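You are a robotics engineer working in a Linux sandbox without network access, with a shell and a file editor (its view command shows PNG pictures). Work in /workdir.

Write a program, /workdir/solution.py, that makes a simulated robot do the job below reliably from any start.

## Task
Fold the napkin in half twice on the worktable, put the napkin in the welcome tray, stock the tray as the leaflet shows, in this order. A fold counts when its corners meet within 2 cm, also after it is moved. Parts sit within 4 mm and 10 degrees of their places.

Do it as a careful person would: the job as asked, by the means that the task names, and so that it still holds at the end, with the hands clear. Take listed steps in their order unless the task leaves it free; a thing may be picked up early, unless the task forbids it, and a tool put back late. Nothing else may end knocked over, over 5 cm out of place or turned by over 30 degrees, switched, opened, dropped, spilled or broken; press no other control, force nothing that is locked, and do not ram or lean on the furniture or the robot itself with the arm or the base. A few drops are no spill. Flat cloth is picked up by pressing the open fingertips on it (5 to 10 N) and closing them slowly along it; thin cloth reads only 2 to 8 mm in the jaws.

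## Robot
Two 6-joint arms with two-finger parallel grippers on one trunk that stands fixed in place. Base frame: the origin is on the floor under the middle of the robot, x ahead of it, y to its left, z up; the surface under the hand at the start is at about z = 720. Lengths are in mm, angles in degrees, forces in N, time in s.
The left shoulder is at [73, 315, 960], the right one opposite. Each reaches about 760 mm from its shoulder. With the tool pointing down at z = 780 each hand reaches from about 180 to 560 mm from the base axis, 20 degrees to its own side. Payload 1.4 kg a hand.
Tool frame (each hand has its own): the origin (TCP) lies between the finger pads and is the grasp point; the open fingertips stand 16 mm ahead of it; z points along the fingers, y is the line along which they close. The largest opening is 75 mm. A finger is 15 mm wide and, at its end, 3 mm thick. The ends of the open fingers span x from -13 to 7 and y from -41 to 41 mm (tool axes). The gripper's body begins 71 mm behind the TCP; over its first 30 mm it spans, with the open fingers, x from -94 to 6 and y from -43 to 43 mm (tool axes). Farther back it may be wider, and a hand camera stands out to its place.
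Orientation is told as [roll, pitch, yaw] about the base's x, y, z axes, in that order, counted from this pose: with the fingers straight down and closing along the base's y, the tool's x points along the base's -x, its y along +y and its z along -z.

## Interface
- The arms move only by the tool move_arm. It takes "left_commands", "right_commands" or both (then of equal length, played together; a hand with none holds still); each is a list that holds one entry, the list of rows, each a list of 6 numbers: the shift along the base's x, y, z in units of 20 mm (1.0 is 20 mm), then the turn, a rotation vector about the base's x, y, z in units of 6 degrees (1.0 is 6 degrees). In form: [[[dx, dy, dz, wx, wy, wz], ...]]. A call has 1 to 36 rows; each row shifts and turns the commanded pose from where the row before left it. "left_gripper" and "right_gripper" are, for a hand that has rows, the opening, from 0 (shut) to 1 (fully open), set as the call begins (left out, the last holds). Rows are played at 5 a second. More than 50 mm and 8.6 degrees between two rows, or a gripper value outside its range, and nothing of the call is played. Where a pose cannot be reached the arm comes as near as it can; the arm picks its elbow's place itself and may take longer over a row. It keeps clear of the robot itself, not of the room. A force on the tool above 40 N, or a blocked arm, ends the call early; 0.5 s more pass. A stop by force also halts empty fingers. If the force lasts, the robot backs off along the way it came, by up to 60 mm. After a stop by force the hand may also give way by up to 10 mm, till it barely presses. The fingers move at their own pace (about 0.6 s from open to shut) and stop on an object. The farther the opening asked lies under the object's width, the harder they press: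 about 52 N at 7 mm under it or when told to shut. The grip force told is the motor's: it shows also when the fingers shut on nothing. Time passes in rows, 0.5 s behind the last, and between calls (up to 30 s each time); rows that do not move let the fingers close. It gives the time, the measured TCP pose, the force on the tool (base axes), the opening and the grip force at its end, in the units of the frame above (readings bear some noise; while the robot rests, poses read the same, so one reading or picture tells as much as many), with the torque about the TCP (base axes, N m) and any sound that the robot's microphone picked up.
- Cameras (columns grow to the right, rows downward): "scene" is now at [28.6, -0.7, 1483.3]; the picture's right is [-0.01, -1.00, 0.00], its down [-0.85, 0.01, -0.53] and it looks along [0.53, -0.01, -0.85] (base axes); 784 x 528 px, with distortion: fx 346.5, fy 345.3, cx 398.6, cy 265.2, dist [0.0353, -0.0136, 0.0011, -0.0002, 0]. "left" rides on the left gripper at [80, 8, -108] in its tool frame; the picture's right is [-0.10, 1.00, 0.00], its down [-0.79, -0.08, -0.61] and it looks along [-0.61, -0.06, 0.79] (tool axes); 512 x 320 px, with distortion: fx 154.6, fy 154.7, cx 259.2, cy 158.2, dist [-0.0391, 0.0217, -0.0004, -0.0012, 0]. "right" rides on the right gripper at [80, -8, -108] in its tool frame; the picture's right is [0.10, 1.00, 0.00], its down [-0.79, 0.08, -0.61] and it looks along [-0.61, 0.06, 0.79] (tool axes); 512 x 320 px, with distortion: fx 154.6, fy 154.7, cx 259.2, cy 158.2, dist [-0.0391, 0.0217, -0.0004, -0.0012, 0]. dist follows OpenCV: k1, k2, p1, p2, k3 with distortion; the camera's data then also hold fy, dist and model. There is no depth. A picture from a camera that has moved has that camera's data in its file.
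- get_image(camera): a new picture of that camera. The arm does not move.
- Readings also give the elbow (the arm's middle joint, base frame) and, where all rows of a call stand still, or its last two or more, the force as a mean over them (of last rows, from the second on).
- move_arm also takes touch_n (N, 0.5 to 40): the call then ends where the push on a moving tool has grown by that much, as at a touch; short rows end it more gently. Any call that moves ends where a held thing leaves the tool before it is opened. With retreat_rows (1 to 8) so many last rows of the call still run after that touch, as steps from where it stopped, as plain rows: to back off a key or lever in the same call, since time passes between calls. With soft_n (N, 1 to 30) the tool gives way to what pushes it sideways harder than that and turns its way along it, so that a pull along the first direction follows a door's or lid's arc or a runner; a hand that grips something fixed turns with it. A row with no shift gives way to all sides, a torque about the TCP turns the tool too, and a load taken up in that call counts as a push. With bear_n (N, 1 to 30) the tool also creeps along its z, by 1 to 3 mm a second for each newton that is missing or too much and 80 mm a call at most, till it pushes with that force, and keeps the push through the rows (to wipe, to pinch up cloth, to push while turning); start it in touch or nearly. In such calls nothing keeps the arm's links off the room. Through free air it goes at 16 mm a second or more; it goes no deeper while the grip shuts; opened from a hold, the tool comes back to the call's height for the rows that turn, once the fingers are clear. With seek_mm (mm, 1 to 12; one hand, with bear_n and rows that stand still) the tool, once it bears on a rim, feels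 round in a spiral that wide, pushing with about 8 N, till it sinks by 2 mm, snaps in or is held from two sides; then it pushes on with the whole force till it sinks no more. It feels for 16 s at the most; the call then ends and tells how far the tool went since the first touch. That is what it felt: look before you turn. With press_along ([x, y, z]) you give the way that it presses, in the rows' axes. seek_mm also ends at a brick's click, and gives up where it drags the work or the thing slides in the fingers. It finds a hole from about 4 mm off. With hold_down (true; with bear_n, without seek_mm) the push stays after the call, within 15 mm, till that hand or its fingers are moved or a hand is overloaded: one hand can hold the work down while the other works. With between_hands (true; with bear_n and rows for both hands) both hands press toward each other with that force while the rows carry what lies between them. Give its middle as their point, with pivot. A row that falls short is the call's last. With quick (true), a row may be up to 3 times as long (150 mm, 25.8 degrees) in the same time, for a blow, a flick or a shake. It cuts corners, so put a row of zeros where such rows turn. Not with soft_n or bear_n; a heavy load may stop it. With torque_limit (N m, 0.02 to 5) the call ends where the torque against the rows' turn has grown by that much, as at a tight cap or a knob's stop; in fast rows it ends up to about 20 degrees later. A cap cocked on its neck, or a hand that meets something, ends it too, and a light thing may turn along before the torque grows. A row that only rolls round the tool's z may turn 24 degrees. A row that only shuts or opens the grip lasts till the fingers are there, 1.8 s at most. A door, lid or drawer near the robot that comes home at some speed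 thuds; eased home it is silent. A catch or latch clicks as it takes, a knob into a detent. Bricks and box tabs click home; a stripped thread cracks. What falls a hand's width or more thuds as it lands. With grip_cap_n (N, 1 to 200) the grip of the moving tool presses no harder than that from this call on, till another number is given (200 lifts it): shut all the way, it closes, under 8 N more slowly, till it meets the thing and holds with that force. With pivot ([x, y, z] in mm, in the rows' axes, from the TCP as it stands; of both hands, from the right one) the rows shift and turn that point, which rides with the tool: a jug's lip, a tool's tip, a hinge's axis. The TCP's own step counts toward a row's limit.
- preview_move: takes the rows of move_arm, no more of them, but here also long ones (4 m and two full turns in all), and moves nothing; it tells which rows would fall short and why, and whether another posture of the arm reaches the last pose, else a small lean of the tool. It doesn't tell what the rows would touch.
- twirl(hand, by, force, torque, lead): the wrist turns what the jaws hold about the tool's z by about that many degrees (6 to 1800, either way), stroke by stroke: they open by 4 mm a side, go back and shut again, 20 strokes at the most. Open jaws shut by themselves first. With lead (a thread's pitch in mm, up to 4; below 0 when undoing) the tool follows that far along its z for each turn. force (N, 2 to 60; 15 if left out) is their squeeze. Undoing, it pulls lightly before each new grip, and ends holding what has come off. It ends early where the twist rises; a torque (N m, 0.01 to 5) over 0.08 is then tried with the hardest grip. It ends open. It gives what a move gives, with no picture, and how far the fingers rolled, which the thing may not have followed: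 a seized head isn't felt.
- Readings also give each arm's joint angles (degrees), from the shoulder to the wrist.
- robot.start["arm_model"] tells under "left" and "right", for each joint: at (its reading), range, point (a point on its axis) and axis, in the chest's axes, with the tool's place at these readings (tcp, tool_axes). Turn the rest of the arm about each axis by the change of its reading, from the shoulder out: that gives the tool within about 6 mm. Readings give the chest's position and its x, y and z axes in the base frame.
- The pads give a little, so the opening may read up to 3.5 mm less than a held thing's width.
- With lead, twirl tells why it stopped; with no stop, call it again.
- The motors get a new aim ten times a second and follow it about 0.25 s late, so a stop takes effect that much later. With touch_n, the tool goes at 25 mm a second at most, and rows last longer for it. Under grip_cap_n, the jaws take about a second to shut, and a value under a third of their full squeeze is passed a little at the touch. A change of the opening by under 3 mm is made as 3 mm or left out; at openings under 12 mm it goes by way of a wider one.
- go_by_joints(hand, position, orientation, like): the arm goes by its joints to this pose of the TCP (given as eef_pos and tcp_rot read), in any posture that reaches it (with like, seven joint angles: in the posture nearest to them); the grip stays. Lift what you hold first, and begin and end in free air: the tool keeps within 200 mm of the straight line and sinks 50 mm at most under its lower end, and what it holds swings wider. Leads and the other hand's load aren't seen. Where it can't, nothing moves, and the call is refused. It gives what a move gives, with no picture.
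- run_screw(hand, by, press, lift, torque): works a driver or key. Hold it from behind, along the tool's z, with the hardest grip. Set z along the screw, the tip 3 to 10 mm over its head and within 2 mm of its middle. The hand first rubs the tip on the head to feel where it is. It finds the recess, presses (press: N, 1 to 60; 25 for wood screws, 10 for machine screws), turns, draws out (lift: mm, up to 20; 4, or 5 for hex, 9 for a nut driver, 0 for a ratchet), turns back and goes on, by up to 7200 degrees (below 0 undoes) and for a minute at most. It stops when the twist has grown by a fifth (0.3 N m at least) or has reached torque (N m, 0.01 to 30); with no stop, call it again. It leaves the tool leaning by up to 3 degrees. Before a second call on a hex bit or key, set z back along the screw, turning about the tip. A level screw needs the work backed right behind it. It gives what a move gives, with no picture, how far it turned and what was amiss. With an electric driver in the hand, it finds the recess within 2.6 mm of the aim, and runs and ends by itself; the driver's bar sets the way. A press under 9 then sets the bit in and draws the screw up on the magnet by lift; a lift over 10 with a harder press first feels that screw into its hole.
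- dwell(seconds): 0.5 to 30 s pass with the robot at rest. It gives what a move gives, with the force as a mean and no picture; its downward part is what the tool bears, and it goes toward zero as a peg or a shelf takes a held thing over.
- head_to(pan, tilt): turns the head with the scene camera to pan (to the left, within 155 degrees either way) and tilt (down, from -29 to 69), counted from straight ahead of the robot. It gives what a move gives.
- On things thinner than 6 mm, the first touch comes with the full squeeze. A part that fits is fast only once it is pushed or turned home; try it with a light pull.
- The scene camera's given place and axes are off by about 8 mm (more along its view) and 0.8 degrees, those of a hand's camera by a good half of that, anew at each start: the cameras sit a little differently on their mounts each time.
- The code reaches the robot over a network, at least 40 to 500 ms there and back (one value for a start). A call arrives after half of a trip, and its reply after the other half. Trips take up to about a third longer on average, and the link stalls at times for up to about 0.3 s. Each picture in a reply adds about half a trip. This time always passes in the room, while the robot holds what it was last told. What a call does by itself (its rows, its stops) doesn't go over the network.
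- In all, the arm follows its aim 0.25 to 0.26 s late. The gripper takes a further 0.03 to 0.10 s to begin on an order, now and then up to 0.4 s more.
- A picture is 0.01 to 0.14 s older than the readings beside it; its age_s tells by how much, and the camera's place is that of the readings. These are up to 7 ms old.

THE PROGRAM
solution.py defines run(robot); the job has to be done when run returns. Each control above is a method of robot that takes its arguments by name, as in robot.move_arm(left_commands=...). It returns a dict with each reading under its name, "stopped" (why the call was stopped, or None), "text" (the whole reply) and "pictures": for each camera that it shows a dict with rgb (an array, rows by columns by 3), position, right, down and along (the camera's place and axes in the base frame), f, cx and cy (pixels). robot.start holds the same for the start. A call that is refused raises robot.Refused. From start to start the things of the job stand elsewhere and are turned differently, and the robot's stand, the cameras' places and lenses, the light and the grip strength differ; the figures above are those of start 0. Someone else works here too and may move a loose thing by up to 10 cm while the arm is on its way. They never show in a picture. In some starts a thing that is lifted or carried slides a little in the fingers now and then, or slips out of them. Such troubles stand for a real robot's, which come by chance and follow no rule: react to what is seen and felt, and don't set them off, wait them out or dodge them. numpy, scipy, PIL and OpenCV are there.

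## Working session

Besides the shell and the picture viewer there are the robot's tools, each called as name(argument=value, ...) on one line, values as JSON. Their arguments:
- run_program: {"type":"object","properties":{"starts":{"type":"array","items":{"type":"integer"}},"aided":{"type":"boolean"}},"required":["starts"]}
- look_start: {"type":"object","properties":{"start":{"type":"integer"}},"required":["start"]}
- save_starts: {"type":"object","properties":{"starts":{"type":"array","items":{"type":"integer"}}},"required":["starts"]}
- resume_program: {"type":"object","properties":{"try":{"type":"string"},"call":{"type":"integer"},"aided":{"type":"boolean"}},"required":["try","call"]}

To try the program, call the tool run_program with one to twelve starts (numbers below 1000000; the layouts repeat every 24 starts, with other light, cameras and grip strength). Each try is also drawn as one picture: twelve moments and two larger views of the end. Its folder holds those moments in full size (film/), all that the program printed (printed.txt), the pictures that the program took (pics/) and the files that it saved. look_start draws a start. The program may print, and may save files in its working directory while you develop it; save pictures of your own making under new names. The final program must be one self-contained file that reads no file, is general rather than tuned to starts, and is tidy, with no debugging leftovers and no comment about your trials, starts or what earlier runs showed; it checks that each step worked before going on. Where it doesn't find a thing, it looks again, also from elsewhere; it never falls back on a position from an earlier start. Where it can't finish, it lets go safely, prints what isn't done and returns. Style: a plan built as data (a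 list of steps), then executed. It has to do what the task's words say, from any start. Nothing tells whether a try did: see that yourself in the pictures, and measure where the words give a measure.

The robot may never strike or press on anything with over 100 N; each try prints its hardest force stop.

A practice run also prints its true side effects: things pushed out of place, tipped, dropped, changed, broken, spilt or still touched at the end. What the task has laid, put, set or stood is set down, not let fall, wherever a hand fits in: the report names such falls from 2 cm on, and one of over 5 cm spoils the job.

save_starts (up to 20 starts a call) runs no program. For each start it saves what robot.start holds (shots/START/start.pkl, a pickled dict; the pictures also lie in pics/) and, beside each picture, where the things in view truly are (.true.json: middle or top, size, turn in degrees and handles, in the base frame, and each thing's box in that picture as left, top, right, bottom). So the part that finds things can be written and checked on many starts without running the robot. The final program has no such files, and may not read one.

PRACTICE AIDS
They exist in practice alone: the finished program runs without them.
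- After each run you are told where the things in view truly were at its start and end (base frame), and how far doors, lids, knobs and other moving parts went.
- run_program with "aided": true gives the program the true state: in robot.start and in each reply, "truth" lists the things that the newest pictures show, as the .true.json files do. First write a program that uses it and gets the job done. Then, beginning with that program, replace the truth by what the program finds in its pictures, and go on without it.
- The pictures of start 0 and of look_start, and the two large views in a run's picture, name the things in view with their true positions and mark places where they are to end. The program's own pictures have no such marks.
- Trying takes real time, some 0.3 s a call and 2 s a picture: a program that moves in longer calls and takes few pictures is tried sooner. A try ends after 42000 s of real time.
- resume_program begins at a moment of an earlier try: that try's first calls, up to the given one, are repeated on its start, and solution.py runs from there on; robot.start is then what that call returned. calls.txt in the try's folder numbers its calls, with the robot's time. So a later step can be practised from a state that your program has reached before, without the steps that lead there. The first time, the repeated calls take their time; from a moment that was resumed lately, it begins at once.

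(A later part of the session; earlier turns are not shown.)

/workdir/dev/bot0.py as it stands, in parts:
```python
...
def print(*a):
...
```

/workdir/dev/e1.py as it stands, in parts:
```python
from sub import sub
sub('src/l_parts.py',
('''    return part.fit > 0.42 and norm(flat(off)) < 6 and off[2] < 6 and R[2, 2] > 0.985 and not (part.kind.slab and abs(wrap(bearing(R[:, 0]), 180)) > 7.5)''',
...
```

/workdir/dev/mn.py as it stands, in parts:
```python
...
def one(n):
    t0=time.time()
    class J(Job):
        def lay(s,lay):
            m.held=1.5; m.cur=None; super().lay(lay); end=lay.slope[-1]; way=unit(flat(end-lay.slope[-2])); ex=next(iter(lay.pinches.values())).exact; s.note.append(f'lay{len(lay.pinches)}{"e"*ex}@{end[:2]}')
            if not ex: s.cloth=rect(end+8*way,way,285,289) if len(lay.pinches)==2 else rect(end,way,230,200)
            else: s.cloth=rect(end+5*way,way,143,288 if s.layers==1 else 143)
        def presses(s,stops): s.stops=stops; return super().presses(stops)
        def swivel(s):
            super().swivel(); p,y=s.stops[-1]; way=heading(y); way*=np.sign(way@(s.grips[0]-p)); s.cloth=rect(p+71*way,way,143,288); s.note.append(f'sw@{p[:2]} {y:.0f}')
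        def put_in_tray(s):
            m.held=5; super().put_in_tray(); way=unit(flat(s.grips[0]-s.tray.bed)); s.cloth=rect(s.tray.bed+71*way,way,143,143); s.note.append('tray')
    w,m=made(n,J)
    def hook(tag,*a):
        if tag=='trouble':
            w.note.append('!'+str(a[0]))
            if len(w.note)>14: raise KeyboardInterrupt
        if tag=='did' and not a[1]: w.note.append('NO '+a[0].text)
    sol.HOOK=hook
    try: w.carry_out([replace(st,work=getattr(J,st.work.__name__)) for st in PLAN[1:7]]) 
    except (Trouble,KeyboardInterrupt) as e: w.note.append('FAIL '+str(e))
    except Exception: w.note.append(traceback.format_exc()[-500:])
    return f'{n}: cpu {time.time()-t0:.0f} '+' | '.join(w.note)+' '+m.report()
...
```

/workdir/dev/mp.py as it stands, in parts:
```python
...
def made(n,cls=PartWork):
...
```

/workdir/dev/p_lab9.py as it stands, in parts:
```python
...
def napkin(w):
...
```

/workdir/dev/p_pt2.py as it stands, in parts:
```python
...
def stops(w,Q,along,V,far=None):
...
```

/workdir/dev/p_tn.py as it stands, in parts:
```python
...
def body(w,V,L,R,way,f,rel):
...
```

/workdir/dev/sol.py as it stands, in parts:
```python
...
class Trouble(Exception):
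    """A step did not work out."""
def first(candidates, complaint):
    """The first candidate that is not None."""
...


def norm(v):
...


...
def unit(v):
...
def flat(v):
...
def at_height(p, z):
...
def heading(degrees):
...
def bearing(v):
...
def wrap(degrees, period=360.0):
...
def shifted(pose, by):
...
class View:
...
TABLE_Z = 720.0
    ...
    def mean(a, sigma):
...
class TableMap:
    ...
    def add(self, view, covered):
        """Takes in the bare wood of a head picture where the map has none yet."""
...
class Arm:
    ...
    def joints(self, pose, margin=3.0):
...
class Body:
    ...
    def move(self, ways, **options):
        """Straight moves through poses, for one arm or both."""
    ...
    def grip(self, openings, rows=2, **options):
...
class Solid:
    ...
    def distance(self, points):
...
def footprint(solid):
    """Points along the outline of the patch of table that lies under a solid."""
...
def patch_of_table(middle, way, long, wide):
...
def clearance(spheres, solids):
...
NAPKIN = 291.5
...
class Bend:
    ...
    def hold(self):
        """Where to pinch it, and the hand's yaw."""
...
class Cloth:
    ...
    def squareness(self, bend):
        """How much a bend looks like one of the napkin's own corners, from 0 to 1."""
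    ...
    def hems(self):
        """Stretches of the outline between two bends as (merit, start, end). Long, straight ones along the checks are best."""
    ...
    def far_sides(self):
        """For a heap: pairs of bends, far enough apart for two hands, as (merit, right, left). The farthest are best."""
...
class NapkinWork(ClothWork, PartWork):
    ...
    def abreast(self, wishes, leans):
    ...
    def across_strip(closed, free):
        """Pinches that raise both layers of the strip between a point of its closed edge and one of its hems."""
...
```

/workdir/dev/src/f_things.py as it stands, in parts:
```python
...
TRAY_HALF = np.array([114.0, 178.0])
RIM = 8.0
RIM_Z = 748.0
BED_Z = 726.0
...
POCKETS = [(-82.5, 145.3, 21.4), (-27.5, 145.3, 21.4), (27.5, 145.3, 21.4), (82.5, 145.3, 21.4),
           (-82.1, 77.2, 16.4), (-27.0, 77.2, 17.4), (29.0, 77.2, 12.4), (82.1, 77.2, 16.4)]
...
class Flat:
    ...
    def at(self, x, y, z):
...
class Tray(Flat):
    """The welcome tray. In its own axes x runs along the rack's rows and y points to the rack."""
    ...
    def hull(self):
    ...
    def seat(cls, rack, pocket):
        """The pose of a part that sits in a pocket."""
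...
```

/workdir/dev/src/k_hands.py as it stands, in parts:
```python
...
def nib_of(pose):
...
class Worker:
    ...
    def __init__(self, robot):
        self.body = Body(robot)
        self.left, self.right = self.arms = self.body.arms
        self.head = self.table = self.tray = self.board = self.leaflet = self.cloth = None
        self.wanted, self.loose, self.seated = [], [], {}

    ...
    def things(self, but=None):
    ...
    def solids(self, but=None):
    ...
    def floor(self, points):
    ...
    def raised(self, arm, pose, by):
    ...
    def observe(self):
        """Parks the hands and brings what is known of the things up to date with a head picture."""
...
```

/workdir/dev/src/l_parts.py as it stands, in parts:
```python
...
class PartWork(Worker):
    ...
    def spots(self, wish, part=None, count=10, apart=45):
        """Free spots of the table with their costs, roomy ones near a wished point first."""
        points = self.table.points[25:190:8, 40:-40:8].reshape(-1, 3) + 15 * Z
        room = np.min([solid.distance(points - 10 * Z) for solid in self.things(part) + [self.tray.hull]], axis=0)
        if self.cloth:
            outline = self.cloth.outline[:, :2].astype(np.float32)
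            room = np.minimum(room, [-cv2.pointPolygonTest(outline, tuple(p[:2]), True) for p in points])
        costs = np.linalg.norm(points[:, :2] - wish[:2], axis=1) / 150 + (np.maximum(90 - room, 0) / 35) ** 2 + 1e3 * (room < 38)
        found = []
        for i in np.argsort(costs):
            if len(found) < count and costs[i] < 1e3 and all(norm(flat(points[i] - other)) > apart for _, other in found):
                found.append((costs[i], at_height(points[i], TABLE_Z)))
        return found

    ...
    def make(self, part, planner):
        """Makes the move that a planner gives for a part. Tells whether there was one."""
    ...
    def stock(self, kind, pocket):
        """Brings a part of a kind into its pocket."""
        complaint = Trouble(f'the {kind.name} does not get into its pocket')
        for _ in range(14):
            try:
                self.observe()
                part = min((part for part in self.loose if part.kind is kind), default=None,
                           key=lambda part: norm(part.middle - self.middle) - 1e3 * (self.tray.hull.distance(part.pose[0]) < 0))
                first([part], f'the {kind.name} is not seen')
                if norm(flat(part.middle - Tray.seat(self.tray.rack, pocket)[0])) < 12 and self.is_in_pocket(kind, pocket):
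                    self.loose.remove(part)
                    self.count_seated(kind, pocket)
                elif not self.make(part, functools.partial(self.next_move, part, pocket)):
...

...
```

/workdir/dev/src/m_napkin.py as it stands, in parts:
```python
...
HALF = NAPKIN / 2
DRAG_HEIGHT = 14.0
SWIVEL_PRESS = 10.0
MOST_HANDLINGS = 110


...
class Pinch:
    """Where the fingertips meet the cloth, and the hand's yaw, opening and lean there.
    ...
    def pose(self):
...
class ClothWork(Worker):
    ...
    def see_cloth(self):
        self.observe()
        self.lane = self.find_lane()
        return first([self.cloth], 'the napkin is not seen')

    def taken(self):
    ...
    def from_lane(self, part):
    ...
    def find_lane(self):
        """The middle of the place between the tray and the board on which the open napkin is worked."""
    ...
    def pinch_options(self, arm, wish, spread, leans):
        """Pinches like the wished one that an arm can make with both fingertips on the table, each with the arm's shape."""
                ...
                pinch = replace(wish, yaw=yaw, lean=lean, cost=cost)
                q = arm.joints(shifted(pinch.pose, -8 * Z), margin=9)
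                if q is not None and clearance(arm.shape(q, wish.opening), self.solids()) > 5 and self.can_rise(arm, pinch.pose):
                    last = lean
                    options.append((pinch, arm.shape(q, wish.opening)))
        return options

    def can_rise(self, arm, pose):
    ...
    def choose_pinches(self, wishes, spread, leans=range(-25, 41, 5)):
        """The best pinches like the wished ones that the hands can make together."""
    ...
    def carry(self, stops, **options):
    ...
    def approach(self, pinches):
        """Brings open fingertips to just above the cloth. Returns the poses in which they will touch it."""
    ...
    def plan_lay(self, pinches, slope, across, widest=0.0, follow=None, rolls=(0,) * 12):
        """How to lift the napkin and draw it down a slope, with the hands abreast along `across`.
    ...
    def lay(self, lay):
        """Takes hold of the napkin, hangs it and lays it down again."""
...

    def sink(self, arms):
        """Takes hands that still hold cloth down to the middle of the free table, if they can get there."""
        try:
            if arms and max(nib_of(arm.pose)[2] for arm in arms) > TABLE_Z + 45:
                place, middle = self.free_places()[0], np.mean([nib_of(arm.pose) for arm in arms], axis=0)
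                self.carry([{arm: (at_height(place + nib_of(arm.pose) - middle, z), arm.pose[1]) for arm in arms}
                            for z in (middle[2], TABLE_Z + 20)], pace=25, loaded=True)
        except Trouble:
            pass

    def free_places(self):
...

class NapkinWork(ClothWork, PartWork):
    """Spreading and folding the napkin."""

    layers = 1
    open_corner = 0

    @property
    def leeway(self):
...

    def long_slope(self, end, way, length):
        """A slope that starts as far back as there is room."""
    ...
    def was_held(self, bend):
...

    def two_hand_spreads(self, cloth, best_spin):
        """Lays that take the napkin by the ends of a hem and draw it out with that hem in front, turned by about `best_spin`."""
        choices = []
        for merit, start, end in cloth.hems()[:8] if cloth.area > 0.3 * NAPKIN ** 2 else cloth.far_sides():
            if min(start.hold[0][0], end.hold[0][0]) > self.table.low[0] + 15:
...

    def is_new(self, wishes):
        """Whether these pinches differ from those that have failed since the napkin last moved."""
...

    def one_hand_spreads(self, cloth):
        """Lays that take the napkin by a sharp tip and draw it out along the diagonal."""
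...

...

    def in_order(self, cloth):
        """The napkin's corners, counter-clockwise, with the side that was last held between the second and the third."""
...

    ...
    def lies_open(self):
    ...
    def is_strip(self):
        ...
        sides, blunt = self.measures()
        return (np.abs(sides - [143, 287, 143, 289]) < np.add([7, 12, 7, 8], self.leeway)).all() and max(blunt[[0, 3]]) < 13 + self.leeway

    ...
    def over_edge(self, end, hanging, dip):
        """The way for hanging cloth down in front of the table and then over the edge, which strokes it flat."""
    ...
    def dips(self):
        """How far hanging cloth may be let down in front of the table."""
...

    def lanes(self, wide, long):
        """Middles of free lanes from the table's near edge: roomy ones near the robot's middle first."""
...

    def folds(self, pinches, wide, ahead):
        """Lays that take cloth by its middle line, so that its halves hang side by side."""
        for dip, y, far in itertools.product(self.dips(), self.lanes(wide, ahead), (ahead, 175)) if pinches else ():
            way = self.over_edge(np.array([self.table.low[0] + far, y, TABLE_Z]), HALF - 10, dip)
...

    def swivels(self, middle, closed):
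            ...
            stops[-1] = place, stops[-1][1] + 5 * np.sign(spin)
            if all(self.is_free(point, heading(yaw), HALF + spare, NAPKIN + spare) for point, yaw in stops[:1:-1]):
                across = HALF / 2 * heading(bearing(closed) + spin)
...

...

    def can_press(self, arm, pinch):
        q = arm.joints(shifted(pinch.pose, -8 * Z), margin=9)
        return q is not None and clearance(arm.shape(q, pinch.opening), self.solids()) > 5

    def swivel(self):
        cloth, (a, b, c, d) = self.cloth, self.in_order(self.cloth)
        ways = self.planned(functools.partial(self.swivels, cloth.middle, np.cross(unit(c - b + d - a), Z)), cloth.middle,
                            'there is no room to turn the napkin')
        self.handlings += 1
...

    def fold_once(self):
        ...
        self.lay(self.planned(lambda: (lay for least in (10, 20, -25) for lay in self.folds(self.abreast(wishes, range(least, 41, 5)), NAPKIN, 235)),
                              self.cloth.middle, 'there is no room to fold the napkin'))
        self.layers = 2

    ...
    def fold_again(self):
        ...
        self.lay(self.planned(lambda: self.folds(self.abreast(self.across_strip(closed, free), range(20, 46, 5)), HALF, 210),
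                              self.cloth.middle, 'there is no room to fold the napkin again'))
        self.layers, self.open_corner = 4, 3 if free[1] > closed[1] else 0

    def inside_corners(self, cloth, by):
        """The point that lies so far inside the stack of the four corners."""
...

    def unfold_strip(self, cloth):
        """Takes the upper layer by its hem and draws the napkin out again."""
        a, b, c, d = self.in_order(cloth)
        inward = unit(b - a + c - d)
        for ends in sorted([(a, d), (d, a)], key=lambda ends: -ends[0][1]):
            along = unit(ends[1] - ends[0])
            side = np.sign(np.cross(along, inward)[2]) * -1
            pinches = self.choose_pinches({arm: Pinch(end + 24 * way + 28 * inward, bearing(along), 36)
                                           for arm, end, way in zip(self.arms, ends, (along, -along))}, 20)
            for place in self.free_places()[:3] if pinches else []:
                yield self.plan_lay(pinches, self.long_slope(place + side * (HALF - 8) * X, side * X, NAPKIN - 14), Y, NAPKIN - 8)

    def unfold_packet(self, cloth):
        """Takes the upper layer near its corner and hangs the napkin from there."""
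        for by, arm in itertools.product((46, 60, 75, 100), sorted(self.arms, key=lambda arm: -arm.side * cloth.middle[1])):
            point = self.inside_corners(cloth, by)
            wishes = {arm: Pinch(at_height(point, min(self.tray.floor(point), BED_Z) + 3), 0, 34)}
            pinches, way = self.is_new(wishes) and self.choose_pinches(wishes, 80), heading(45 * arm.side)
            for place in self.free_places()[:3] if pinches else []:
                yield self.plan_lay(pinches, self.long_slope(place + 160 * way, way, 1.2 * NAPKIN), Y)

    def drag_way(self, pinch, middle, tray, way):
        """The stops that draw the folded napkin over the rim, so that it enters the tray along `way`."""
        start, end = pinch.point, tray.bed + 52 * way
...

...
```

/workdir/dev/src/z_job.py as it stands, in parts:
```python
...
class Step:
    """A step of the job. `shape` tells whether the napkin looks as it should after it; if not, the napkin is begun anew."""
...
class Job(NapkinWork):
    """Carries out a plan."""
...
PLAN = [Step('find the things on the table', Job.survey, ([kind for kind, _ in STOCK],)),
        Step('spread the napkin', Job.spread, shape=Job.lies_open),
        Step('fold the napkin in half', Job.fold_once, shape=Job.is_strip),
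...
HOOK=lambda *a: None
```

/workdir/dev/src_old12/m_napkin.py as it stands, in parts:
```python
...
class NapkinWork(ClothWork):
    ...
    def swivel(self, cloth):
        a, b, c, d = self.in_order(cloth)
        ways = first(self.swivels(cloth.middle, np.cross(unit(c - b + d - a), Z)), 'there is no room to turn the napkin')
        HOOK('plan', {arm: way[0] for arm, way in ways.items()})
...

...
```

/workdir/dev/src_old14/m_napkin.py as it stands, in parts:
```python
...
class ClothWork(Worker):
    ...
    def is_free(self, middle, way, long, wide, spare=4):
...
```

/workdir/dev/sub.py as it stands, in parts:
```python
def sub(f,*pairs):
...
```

View /workdir/dev/a.png

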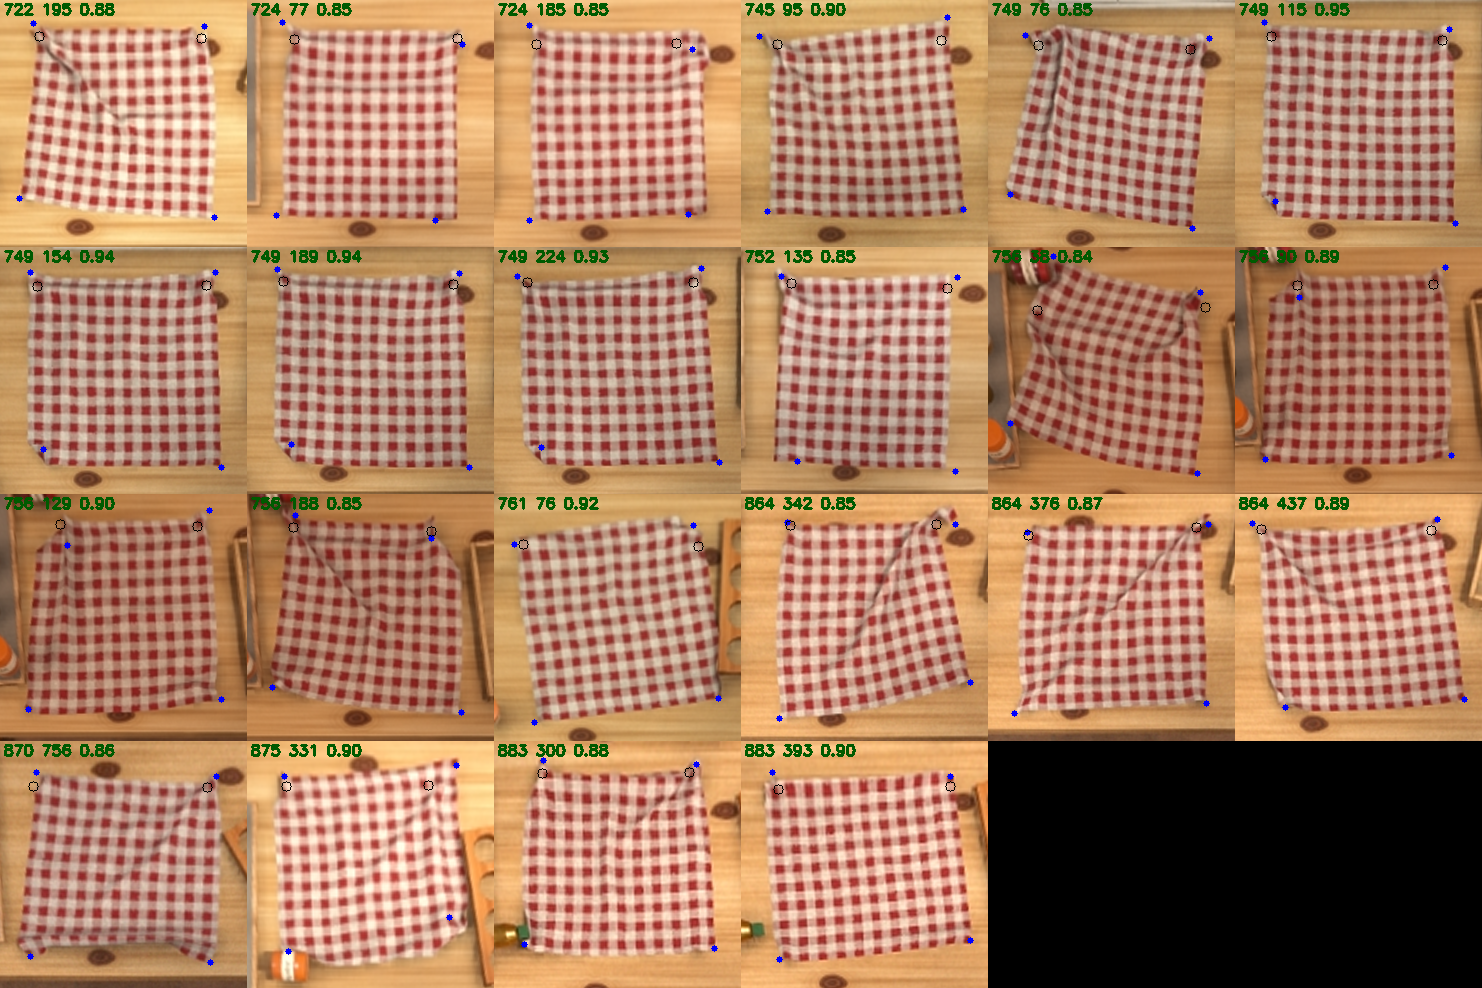

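```bash
cd /workdir/dev; python - <<'E'
from sub import sub
import re
f='src/m_napkin.py'; s=open(f).read()
def cut(a,b,new):
    global s
    i=s.index(a); j=s.index(b,i); s=s[:i]+new+s[j:]
cut("    def sink(self, arms):","class NapkinWork",'''    def sink(self, arms):
        """Takes hands that still hold cloth down to the middle of the lane, if they can get there."""
        with contextlib.suppress(Trouble):
            if arms and max(nib_of(arm.pose)[2] for arm in arms) > TABLE_Z + 45:
                middle = np.mean([nib_of(arm.pose) for arm in arms], axis=0)
                self.carry([{arm: (at_height(self.lane + nib_of(arm.pose) - middle, z), arm.pose[1]) for arm in arms}
                            for z in (middle[2], TABLE_Z + 20)], pace=25, loaded=True)


''')
cut("    def two_hand_spreads(","    def is_new(",'''    def drawn_out(self, wishes, side, spread=80):
        """Lays that draw the napkin out in its lane behind both hands: away from the robot (side 1) or toward it (-1)."""
        pinches = self.is_new(wishes) and self.choose_pinches(wishes, spread)
        ends = [self.lane + [side * (HALF - 8) + x, y, 0] for x, y in ((0, 0), (-12, 0), (0, 12), (0, -12), (-12, 20), (-12, -20), (25, 0))]
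        for end in ends if pinches and side > 0 and self.dips()[0] > 0 else ():
            yield self.plan_lay(pinches, self.over_edge(end, NAPKIN - 14, 130), Y, NAPKIN - 8)
        for end in ends if pinches else ():
            yield self.plan_lay(pinches, self.long_slope(end, side * X, NAPKIN - 14), Y, NAPKIN - 8)

    def hem_pinches(self, bends, side):
        """Pairs of pinches at the ends of a hem with what they lose in merit: the one that is hard to reach may move along the hem."""
        wishes = {arm: Pinch(*bend.hold) for arm, bend in zip(self.arms, bends)}
        yield 0, wishes
        far = max(self.arms, key=lambda arm: norm(wishes[arm].point - arm.chain.base))
        start, end = (bend.point for bend in (bends if far is self.left else bends[::-1]))
        inward = side * np.cross(Z, unit(bends[0].point - bends[1].point))
        for by in (60, 100):
            if norm(end - start) - by > 160:
                yield 20 + 0.8 * by, wishes | {far: Pinch(start + by * unit(end - start) + 16 * inward, bearing(inward), 44)}

    def two_hand_spreads(self, cloth, stale):
        """Lays that take the napkin by the ends of a hem and draw it out with that hem in front."""
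        choices, share = [], cloth.area / NAPKIN ** 2
        best_spin = 90 * (stale % 4 == 2 and share > 0.8)
        weight = np.interp(share, [0.5, 0.8], [0.2, 1.2]) + best_spin / 45
        for merit, start, end in cloth.hems()[:8] if share > 0.3 else cloth.far_sides():
            if min(start.hold[0][0], end.hold[0][0]) > self.table.low[0] + 15:
                held = self.was_held(start) + self.was_held(end)
                merit += (share < 0.75) * self.chance.normal(0, 15 * min(stale, 4)) - (0, 15 * stale, 250)[held]
                for side, bends in ((1, (end, start)), (-1, (start, end))):
                    spin = abs(wrap(90 * side - bearing(end.point - start.point)))
                    for loss, wishes in self.hem_pinches(bends, side) if spin < 130 else ():
                        choices.append((merit - loss - weight * abs(spin - best_spin) + 10 * side, side, wishes))
        for _, side, wishes in sorted(choices, key=lambda choice: -choice[0])[:30]:
            yield from self.drawn_out(wishes, side)

''')
cut("    def one_hand_spreads(","    def in_order(",'''    def drawn_aslant(self, arm, wish):
        """Lays that draw the napkin out behind one hand."""
        pinches = self.is_new({arm: wish}) and self.choose_pinches({arm: wish}, 80)
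        for angle, far in ((40, 160), (25, 140), (0, 120)) if pinches else ():
            way = heading(angle * arm.side)
            yield self.plan_lay(pinches, self.long_slope(self.lane + far * way, way, 1.2 * NAPKIN), Y)

    def one_hand_spreads(self, cloth):
        """Lays that take the napkin by a sharp tip."""
        bends = [bend for bend in cloth.bends() if bend.hold[0][0] > self.table.low[0] + 15]
        for bend in sorted(bends, key=lambda bend: bend.angle - 60 * cloth.squareness(bend) + 150 * self.was_held(bend))[:4]:
            for arm in sorted(self.arms, key=lambda arm: -arm.side * bend.point[1]):
                yield from self.drawn_aslant(arm, Pinch(*bend.hold))

    def spreads(self, stale):
        """Lays that take folds out of the napkin. They differ as the count of `stale` ones, which did no good, rises."""
        cloth = self.cloth
        if self.layers == 2:
            yield from self.unfold_strip(cloth)
        if self.layers == 4:
            yield from self.unfold_packet(cloth)
        if stale % 6 == 5 and cloth.area < 0.7 * NAPKIN ** 2:
            yield from self.one_hand_spreads(cloth)
        yield from self.two_hand_spreads(cloth, stale)
        yield from self.one_hand_spreads(cloth)
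        yield from self.unfold_packet(cloth)

    def spread(self):
        """Hangs the napkin and lays it down till it lies open, at least once."""
        best = stale = 0
        self.see_cloth()
        while self.handlings < MOST_HANDLINGS:
            try:
                self.clear_lane()
                self.lay(self.planned(functools.partial(self.spreads, stale), 'the napkin offers no place to take it by'))
                self.layers = 1
            except Trouble as trouble:
                HOOK('trouble', trouble)
                self.handlings += 1
            area = self.see_cloth().area
            if self.lies_open():
                return
            best, stale = (area, 0) if area > best + 2000 else (0.98 * best, stale + 1)
        raise Trouble('the napkin does not come to lie open')

    def put_aside(self, part):
        """Takes a part out of the napkin's way, if it has not failed too often."""
        self.removals += 1
        if self.removals < 16:
            with contextlib.suppress(Trouble):
                self.make(part, functools.partial(self.way_aside, part, np.array([self.table.low[0] + 110, self.lane[1] + 400, TABLE_Z])))
            self.see_cloth()

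    def clear_lane(self):
        for _ in range(3):
            part = min(self.loose, key=self.from_lane)
            if self.from_lane(part) < 16:
                self.put_aside(part)

    def planned(self, plans, complaint):
        """The first of the plans. Parts near the lane are taken away where that makes one possible."""
        for _ in range(3):
            loose = self.loose
            nearest = sorted(loose, key=self.from_lane)
            for count in range(4):
                self.loose = nearest[count:]
                try:
                    plan = next(filter(None, plans()), None)
                finally:
                    self.loose = loose
                if plan:
                    break
            if not plan:
                break
            if not count:
                return plan
            self.put_aside(nearest[count - 1])
        raise Trouble(complaint)

''')
cut("    def lanes(self","    def folds(",'''    def tracks(self, wide, long):
        """Middles of free tracks from the table's near edge: roomy ones near the robot's middle first."""
        x, found, taken = self.table.low[0] + long / 2 + 8, [], self.taken()
        for spare, y in itertools.product((60, 30, 10, -10, -25), sorted(range(-220, 221, 5), key=abs)):
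            if all(abs(y - other) >= 15 for other in found) and patch_of_table(np.array([x, y, TABLE_Z]), X, long, wide + spare).distance(taken).min() > 0:
                found.append(y)
        return found

''')
cut("    def unfold_strip(","    def drag_way(",'''    def unfold_strip(self, cloth):
        """Takes the upper layer by its hem and draws the napkin out again."""
        a, b, c, d = self.in_order(cloth)
        inward = unit(b - a + c - d)
        for ends in sorted([(a, d), (d, a)], key=lambda ends: -ends[0][1]):
            along = unit(ends[1] - ends[0])
            yield from self.drawn_out({arm: Pinch(end + 24 * way + 28 * inward, bearing(along), 36)
                                       for arm, end, way in zip(self.arms, ends, (along, -along))}, -np.sign(np.cross(along, inward)[2]), 20)

    def unfold_packet(self, cloth):
        """Takes the upper layer near its corners and hangs the napkin from there."""
        corners = self.in_order(cloth)
        stack, closed = corners[self.open_corner], corners[3 - self.open_corner]
        along = unit(closed - stack)
        inward = unit(corners[1] - corners[0] + corners[2] - corners[3])
        wishes = [Pinch(stack + 22 * along + 32 * inward, bearing(along), 36), Pinch(closed - 12 * along + 32 * inward, bearing(along), 44)]
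        if self.tray.hull.distance(cloth.middle) > 60:
            yield from self.drawn_out(dict(zip(self.arms, sorted(wishes, key=lambda wish: -wish.point[1]))), 1, 20)
        for by, arm in itertools.product((46, 60, 75, 100), sorted(self.arms, key=lambda arm: -arm.side * cloth.middle[1])):
            point = self.inside_corners(cloth, by)
            yield from self.drawn_aslant(arm, Pinch(at_height(point, min(self.tray.floor(point), BED_Z) + 3), 0, 34))

''')
open(f,'w').write(s)
sub(f,
("self.lanes(wide, ahead)","self.tracks(wide, ahead)"),
("""        choices = []
        for angle, way, x, y in""","""        choices, taken = [], self.taken()
        for angle, way, x, y in"""),
("all(self.is_free(point, heading(yaw), HALF + spare, NAPKIN + spare) for point, yaw in stops[:1:-1])","all(patch_of_table(point, heading(yaw), HALF + spare, NAPKIN + spare).distance(taken).min() > 0 for point, yaw in stops[:1:-1])"),
("""np.cross(unit(c - b + d - a), Z)), cloth.middle,
                            'there""","""np.cross(unit(c - b + d - a), Z)), 'there"""),
("self.cloth.middle, 'there is no room to fold the napkin')","'there is no room to fold the napkin')"),
("self.cloth.middle, 'there is no room to fold the napkin again')","'there is no room to fold the napkin again')"),
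("""    layers = 1
    open_corner = 0
""","""    layers = 1
    open_corner = removals = 0
    chance = np.random.default_rng(0)
"""),
("""                q = arm.joints(shifted(pinch.pose, -8 * Z), margin=9)
                if q is not None and clearance(arm.shape(q, wish.opening), self.solids()) > 5 and self.can_rise(arm, pinch.pose):
                    last = lean
                    options.append((pinch, arm.shape(q, wish.opening)))
        return options
""",'''                if self.can_press(arm, pinch) and self.can_rise(arm, pinch.pose):
                    last = lean
                    options.append((pinch, arm.shape(arm.joints(pinch.pose), wish.opening)))
        return options

    def can_press(self, arm, pinch):
        q = arm.joints(pinch.pose, margin=9)
        if q is None or arm.joints(shifted(pinch.pose, -8 * Z), margin=7) is None:
            return False
        shape = arm.shape(q, pinch.opening)
        return clearance(shape, self.solids(self.board)) > 7 and clearance(shape, self.board.solids()) > 2
'''),
("""    def can_press(self, arm, pinch):
        q = arm.joints(shifted(pinch.pose, -8 * Z), margin=9)
        return q is not None and clearance(arm.shape(q, pinch.opening), self.solids()) > 5

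""",""),
("        self.lane = self.find_lane()\n","        self.lane = self.find_lane()\n        self.kept_free = [patch_of_table(self.lane, X, 2 * NAPKIN, NAPKIN + 120)]\n"),
("""    def in_order(self, cloth):""",'''    def tray_shift(self):
        """How far to draw the tray: aside where the napkin lacks room beside it, and nearer where pockets are hard to reach."""
        near, tray = self.table.low[0], footprint(self.tray.hull)
        seats = np.array([flat(Tray.seat(self.tray.rack, pocket)[0]) for pocket in range(len(POCKETS))])

        def merit(shift):
            moved = tray + shift
            width = footprint(self.board.solids()[0])[:, 1].min() - moved[moved[:, 0] < near + 350, 1].max(initial=-1e3)
            reach = np.linalg.norm(seats + shift - self.right.chain.base, axis=1).max()
            return min(width, 365) - max(reach - 590, 0) - max(near + 10 - moved[:, 0].min(), 0) - 0.45 * norm(shift)

        return max([0 * X] + [TRAY_SHIFT * heading(angle) for angle in range(0, 360, 15)], key=merit)

    def shift_tray(self):
        """Takes the tray by its rim and draws it a little way, where that is needed."""
        arm, shift, (w, h) = self.right, self.tray_shift(), TRAY_HALF
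        if not shift.any():
            return
        HOOK('note', ('shift', shift.round()))
        walls = [((0, RIM / 2 - h), 0), ((w - RIM / 2, 0), 90), ((RIM / 2 - w, 0), 90)]
        options = [pinch for place, yaw in walls
                   for pinch, _ in self.pinch_options(arm, Pinch(self.tray.at(*place, RIM_Z - 13), self.tray.yaw + yaw, 40), 0, range(0, 31, 10))
                   if arm.joints(shifted(pinch.pose, shift), margin=7) is not None]
        pinch = min(options, key=lambda pinch: pinch.cost + abs(np.cross(pinch.point - self.tray.centre, unit(shift))[2]) / 100, default=None)
        with contextlib.suppress(Trouble):
            self.approach({arm: replace(first([pinch], 'the rim is out of reach'), point=pinch.point + 10 * Z)})
            self.body.move({arm: [pinch.pose]}, pace=8)
            self.body.grip({arm: 0}, rows=6, grip_cap_n=25)
            if abs(arm.opening - RIM) < 5:
                self.body.move({arm: [shifted(arm.pose, shift)]}, pace=5, rest=2, loaded=True)
        self.body.grip({arm: 40}, rows=3)
        self.body.move({arm: [self.raised(arm, arm.pose, 50)]}, pace=12)
        self.observe()

    def in_order(self, cloth):'''),
("SWIVEL_PRESS = 10.0\n","SWIVEL_PRESS = 10.0\nTRAY_SHIFT = 38.0\n"),
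("""        return (np.abs(sides - [143, 287, 143, 289]) < np.add([7, 12, 7, 8], self.leeway)).all() and max(blunt[[0, 3]]) < 13 + self.leeway""",
 """        return (np.abs(sides - [145, 288, 145, 291]) < np.add([9, 13, 9, 10], self.leeway)).all() and max(blunt[[0, 3]]) < 14 + self.leeway"""),
)
sub('src/l_parts.py',("self.things(part) + [self.tray.hull]], axis=0)","self.things(part) + [self.tray.hull] + self.kept_free], axis=0)"))
sub('src/k_hands.py',("self.wanted, self.loose, self.seated = [], [], {}","self.wanted, self.loose, self.seated, self.kept_free = [], [], {}, []"))
sub('src/z_job.py',("        Step('spread the napkin'","        Step('make room beside the tray', Job.shift_tray),\n        Step('spread the napkin'"))
sub('src/l_parts.py',("        complaint = Trouble(f'the {kind.name} does not get into its pocket')\n","        complaint, self.kept_free = Trouble(f'the {kind.name} does not get into its pocket'), []\n"))
E
grep -n "^RIM\|^TRAY_HALF\|RIM =\|^BED\|^RACK\|RIM,\|BOARD_HALF =" src/*.py | head; python build.py
python - <<'E'
from sub import sub
sub('/workdir/dev/mn.py',("PLAN[1:7]","PLAN[1:8]"),("        def presses(s,stops)","""        def shift_tray(s):
            sh=s.tray_shift(); m.held=RIM
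            if sh.any(): so=m.solids; m.solids=lambda:[]; super().shift_tray(); m.solids=so; s.note.append(f'shift{sh[:2]} {(nib_of(s.right.pose)-s.tray.centre)[:2]}'); s.tray=replace(s.tray,centre=s.tray.centre+sh)
        def presses(s,stops)"""))
E
sed -n '/^class Flat/,/def find/p' src/f_things.py | head -30; time python mn.py 2>&1 | cut -c1-420
```

```text
src/f_things.py:3:TRAY_HALF = np.array([114.0, 178.0])
src/f_things.py:4:RIM = 8.0
src/f_things.py:5:RIM_Z = 748.0
src/f_things.py:6:BED_Z = 726.0
src/f_things.py:7:BED_LONG = 214.0
src/f_things.py:8:RACK_Z = 737.5
src/f_things.py:9:RACK_START = RIM + BED_LONG - TRAY_HALF[1]
src/f_things.py:13:BOARD_HALF = np.array([85.0, 150.0])
src/f_things.py:129:        return [self.box(-w, RIM - w, -h, RACK_START, RIM_Z), self.box(w - RIM, w, -h, RACK_START, RIM_Z),
class Flat:
    """A thing that stands flat on the table, with its middle and its turn."""
    centre: np.ndarray
    yaw: float
    fit: float = 1.0

    @property
    def axes(self):
        return turn(np.radians(self.yaw) * Z)

    @property
    def pose(self):
        return flat(self.centre), self.axes

    def at(self, x, y, z):
        return at_height(self.centre + self.axes @ [x, y, 0], z)

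    def box(self, left, right, low, high, top):
        return Solid(self.at((left + right) / 2, (low + high) / 2, (TABLE_Z + top) / 2), self.axes,
                     np.array([right - left, high - low, top - TABLE_Z]) / 2)

    def fitted(self, view, hidden_by):
        edges = self.edges((view.p - self.pose[0]) @ self.axes)
        pose, fit = fit_edges(view, edges, self.pose, np.array([5, 5, 0.1, 0.01, 0.01, 2]), reaches=(3, 2, 1.5, 1.5), hidden_by=hidden_by)
        return type(self)(pose[0], bearing(pose[1][:, 0]), fit)

    @classmethod
    def find(cls, votes, table, known, hidden_by):
0: cpu 15 lay2@[566.  52.] | lay2e@[495.  40.] | sw@[455.  80.] 65 | lay2e@[470.   0.] | tray gap 26 ['m1', 'mot', array([ 469.,   77., 1056.]), 'approach:2481', 'travel:1718', 'go_over:1731', 'follow:710'] room 11  j3 39 short 0 t 232
1: cpu 15 lay2@[566. -40.] | lay2e@[495. -45.] | sw@[ 425. -100.] -65 | lay2e@[470.   0.] | tray gap 24 ['finger', 'body', array([539., -59., 890.]), 'approach:2486', 'hover:2492', 'move:722', 'follow:710'] room -4 (left cam vs 17@[420. 189. 777.] nib [392.  61. 744.] in ['fold_again', 'lay', 'carry', 'move']) j3 36 short 0 t 232
2: cpu 12 lay2@[616.  88.] | lay2e@[545.  70.] | sw@[490. 100.] -95 | lay2e@[520.   0.] | tray gap 16 ['fore', 'mot', array([ 433.,  195., 1152.]), 'travel:1718', 'go_over:1727', 'move:722', 'follow:710'] room 10  j3 38 short 0 t 234
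3: cpu 18 lay2@[566.   8.] | lay2e@[495.  -5.] | sw@[470. 100.] -80 | lay2e@[435.   0.] | tray gap 28 ['m2', 'mot', array([520., 157., 860.]), 'swivel:20', 'swivel:2909', 'move:722', 'follow:710'] room -5 (left finger vs 11@[351. 199. 740.] nib [404. 182. 667.] in ['lay', 'pinch', 'press', 'move']) j3 38 short 0 t 232
4: cpu 13 lay2@[616. -40.] | lay2e@[545. -35.] | sw@[475. -20.] 65 | lay2e@[520.  30.] | tray gap 21 ['finger', 'finger', array([557., -54., 854.]), 'lay:2609', 'pinch:2539', 'move:722', 'follow:710'] room 10  j3 37 short 0 t 239
5: cpu 15 lay2@[566.  32.] | lay2e@[495.  15.] | sw@[440. 120.] -80 | lay2e@[470.   0.] | tray gap 23 ['fore', 'mot', array([ 426.,  181., 1157.]), 'travel:1718', 'go_over:1727', 'move:722', 'follow:710'] room 7  j3 37 short 0 t 229
6: cpu 14 shift[ 10. -37.] [-350. -258.] | apric~:l-40>S c3 | lay2@[622.  64.] | lay2e@[551.  55.] | sw@[481. 100.] -95 | lay2e@[491. -15.] | tray gap 16 ['fore', 'mot', array([ 446.,  191., 1146.]), 'travel:1718', 'go_over:1727', 'move:722', 'follow:710'] room 5  j3 36 short 0 t 293
7: cpu 13 shift[-33.  19.] [-421.   22.] | apric~:l-34>S c4 | lay2@[616. -96.] | lay2e@[545. -85.] | sw@[ 490. -100.] 95 | lay2e@[520. -15.] | tray gap 18 ['mot', 'fore', array([ 413., -131., 1071.]), 'travel:1718', 'go_over:1727', 'move:722', 'follow:710'] room 1 (left cam vs 16@[470. 140. 777.] nib [462. -18. 686.] in ['fold_again', 'lay', 'pinch', 'move']) j3 36 short 0 t 292
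8: cpu 12 shift[-10.  37.] [-336.   -9.] | lay2@[566. -88.] | lay2e@[495. -85.] | sw@[ 425. -100.] -80 | lay2e@[470. -10.] | tray gap 28 ['finger', 'cam', array([470., -87., 958.]), 'approach:2481', 'travel:1718', 'go_over:1731', 'follow:710'] room -0 (left cam vs 12@[313. 123. 753.] nib [438.  20. 673.] in ['carry_out', 'napkin_step', 'swivel', 'move']) j3 36 short 0 t 254
9: cpu 13 cup~:l-30>S c4 | lay2@[616. -76.] | lay2e@[545. -70.] | sw@[ 490. -100.] 95 | lay2e@[520.   0.] | tray gap 19 ['mot', 'fore', array([ 413., -131., 1071.]), 'travel:1718', 'go_over:1727', 'move:722', 'follow:710'] room 8  j3 38 short 0 t 271
10: cpu 14 lay2@[616.   0.] | lay2e@[545.   0.] | sw@[490.  40.] 65 | lay2e@[485.   0.] | tray gap 23 ['finger', 'finger', array([550.,  -1., 854.]), 'lay:2609', 'pinch:2539', 'move:722', 'follow:710'] room 8  j3 35 short 0 t 233
11: cpu 14 shift[ -0. -38.] [-330. -198.] | apric~:l-40>S c3 | lay2@[575. -24.] | lay2e@[504. -20.] | sw@[479. -60.] -65 | lay2e@[479.   0.] | tray gap 32  room -4 (left cam vs 17@[430. 189. 777.] nib [416.  61. 740.] in ['fold_again', 'lay', 'carry', 'move']) j3 37 short 0 t 293
12: cpu 11 shift[ -0. -38.] [-335. -332.] | cranb~:l30>L c3 | lay2@[616. 112.] | lay2e@[545. 105.] | sw@[475. 100.] -95 | lay2e@[520.  30.] | tray gap 18 ['fore', 'mot', array([ 436.,  190., 1151.]), 'travel:1718', 'go_over:1727', 'move:722', 'follow:710'] room -5 (left cam vs 17@[477. 337. 777.] nib [447. 186. 683.] in ['fold_again', 'lay', 'pinch', 'move']) j3 35 short 0 t 288
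13: cpu 272 shift[ -0. -38.] [-341. -261.] | lay2@[563.  24.] | lay2e@[492.  15.] | !there is no room to turn the napkin | !there is no room to turn the napkin | !there is no room to turn the napkin | lay2@[287.  24.] | lay2e@[492.  15.] | !there is no room to turn the napkin | !there is no room to turn the napkin | !there is no room to turn the napkin | lay2@[287.  24.] | lay2e@[492.  15.] | !there is no room to tur
14: cpu 19 lay2@[558.   4.] | lay2e@[445.   0.] | sw@[420. 140.] 65 | lay2e@[420.   0.] | tray gap 23 ['cam', 'finger', array([389.,  97., 953.]), 'approach:2481', 'travel:1718', 'go_over:1731', 'follow:710'] room 7  j3 36 short 0 t 234
15: cpu 13 lay2@[616. -32.] | lay2e@[545. -45.] | sw@[475.   0.] 80 | lay2e@[485.  30.] | tray gap 24 ['mot', 'fore', array([442., -19., 907.]), 'swivel:2910', 'let_go:2555', 'move:722', 'follow:710'] room 7  j3 35 short 0 t 235
16: cpu 21 lay2@[558.   0.] | lay2e@[445.   0.] | sw@[ 420. -140.] -65 | lay2e@[420.   0.] | tray gap 23 ['body', 'finger', array([483.,  56., 845.]), 'lay:2609', 'pinch:2539', 'move:722', 'follow:710'] room 9  j3 39 short 0 t 226
17: cpu 12 apric:l0>S c0 | lay2@[566. 120.] | lay2e@[495. 115.] | sw@[425. 100.] 80 | lay2e@[470.  40.] | tray gap 33  room 7  j3 35 short 0 t 261
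18: cpu 19 lay2@[566.  56.] | lay2e@[495.  30.] | sw@[440. 120.] -80 | lay2e@[435.  75.] | tray gap 22 ['fore', 'mot', array([ 426.,  181., 1157.]), 'travel:1718', 'go_over:1727', 'move:722', 'follow:710'] room 7  j3 37 short 0 t 231
19: cpu 17 bell~:l-35>S c6 | lay2@[628.  20.] | lay2e@[557.   0.] | sw@[487.  40.] 65 | lay2e@[497.  45.] | tray gap 26 ['body', 'finger', array([547.,  -5., 840.]), 'lay:2609', 'pinch:2539', 'move:722', 'follow:710'] room 7  j3 35 short 0 t 275
20: cpu 15 shift[-33. -19.] [-412. -129.] | cranb~:r42>S c11 | lay2@[614. -80.] | lay2e@[543. -70.] | sw@[ 488. -100.] 95 | lay2e@[ 483. -115.] | tray gap 18 ['mot', 'fore', array([ 412., -136., 1070.]), 'travel:1718', 'go_over:1727', 'move:722', 'follow:710'] room 6  j3 36 short 0 t 285
21: cpu 14 lay2@[566.  96.] | lay2e@[495.  70.] | sw@[440.  80.] 65 | lay2e@[470.   0.] | tray gap 28 ['m1', 'mot', array([ 471.,  108., 1055.]), 'approach:2481', 'travel:1718', 'go_over:1731', 'follow:710'] room 7  j3 36 short 0 t 230
22: cpu 15 shift[-37.  10.] [-402. -144.] | lay2@[616.   0.] | lay2e@[545.   0.] | sw@[490.  40.] 65 | lay2e@[520.   0.] | tray gap 33  room 8  j3 38 short 0 t 253
23: cpu 18 lay2@[566.   0.] | lay2e@[495.   0.] | sw@[ 470. -100.] 80 | lay2e@[435.   0.] | tray gap 20 ['body', 'finger', array([510.,  -1., 845.]), 'lay:2609', 'pinch:2539', 'move:722', 'follow:710'] room 12  j3 36 short 0 t 234
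real	6m1.274s
user	9m59.782s
sys	0m3.337s
```

```bash
cd /workdir/dev; cat > t136.py <<'E'
from mp import *
import collections
n=int(sys.argv[1]); w,m=made(n,Job); w.tray=replace(w.tray,centre=w.tray.centre+w.tray_shift()); w.see_cloth(); L=w.lane
print(L,[(p.kind.name[:5],p.middle[:2],round(w.from_lane(p))) for p in sorted(w.loose,key=w.from_lane)[:4]]); taken=w.taken(); middle=np.array([w.table.low[0]+168,15,720.]); closed=X
for angle,way,x in itertools.product((60,75,90),(1,-1),(165,195)):
    r=''
    for y in range(-60,101,20):
        place,spin=np.array([w.table.low[0]+x,y,TABLE_Z]),wrap(way*angle-bearing(closed))
        stops=[(middle+t*(place-middle),bearing(closed)+t*spin) for t in np.linspace(0,1,7)]
        free=min(patch_of_table(p,heading(yaw),HALF,NAPKIN).distance(taken).min() for p,yaw in stops[:1:-1])
        ac=HALF/2*heading(bearing(closed)+spin); r+=f' {y}:{free:.0f}'+'-a'[bool(w.abreast(w.across_strip(place+ac,place-ac),range(20,46,5)))]+'-p'[bool(w.presses(stops))]
    print(angle*way,x,r)
E
python t136.py 13
```

```text
[425.  24. 720.] [('apric', array([354., 222.]), 33), ('honey', array([491., 239.]), 49), ('cranb', array([653., 228.]), 53), ('heart', array([317., 299.]), 111)]
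60 165  -60:-32a- -40:-20a- -20:-11a- 0:-1a- 20:6a- 40:1a- 60:-9a- 80:-20a- 100:-33ap
60 195  -60:-32-- -40:-20a- -20:-11a- 0:-2a- 20:6a- 40:2a- 60:-9a- 80:-19ap 100:-33ap
-60 165  -60:-30a- -40:-21a- -20:-11a- 0:-3a- 20:6a- 40:1-- 60:-7a- 80:-17a- 100:-29a-
-60 195  -60:-30a- -40:-21a- -20:-11a- 0:-1a- 20:6-- 40:4-- 60:-7a- 80:-17-- 100:-28--
75 165  -60:-22a- -40:-13a- -20:-6a- 0:-1a- 20:5-- 40:2-- 60:-5-- 80:-12a- 100:-22a-
75 195  -60:-22a- -40:-15a- -20:-8a- 0:-1a- 20:5-- 40:5-- 60:-3-- 80:-11a- 100:-21a-
-75 165  -60:-20a- -40:-13a- -20:-7a- 0:-1a- 20:6-- 40:5-- 60:-2-- 80:-8a- 100:-18a-
-75 195  -60:-23a- -40:-14a- -20:-6a- 0:1a- 20:6a- 40:6a- 60:-2a- 80:-10a- 100:-18a-
90 165  -60:-16a- -40:-9a- -20:-3a- 0:1a- 20:5a- 40:5a- 60:-2a- 80:-9a- 100:-16a-
90 195  -60:-17a- -40:-10a- -20:-3a- 0:1a- 20:5a- 40:5-- 60:-1a- 80:-6a- 100:-13a-
-90 165  -60:-13a- -40:-9a- -20:-6a- 0:-1a- 20:5a- 40:5a- 60:0a- 80:-5a- 100:-12a-
-90 195  -60:-16a- -40:-9a- -20:-6a- 0:-1a- 20:5a- 40:6-- 60:0-- 80:-4a- 100:-11a-
```

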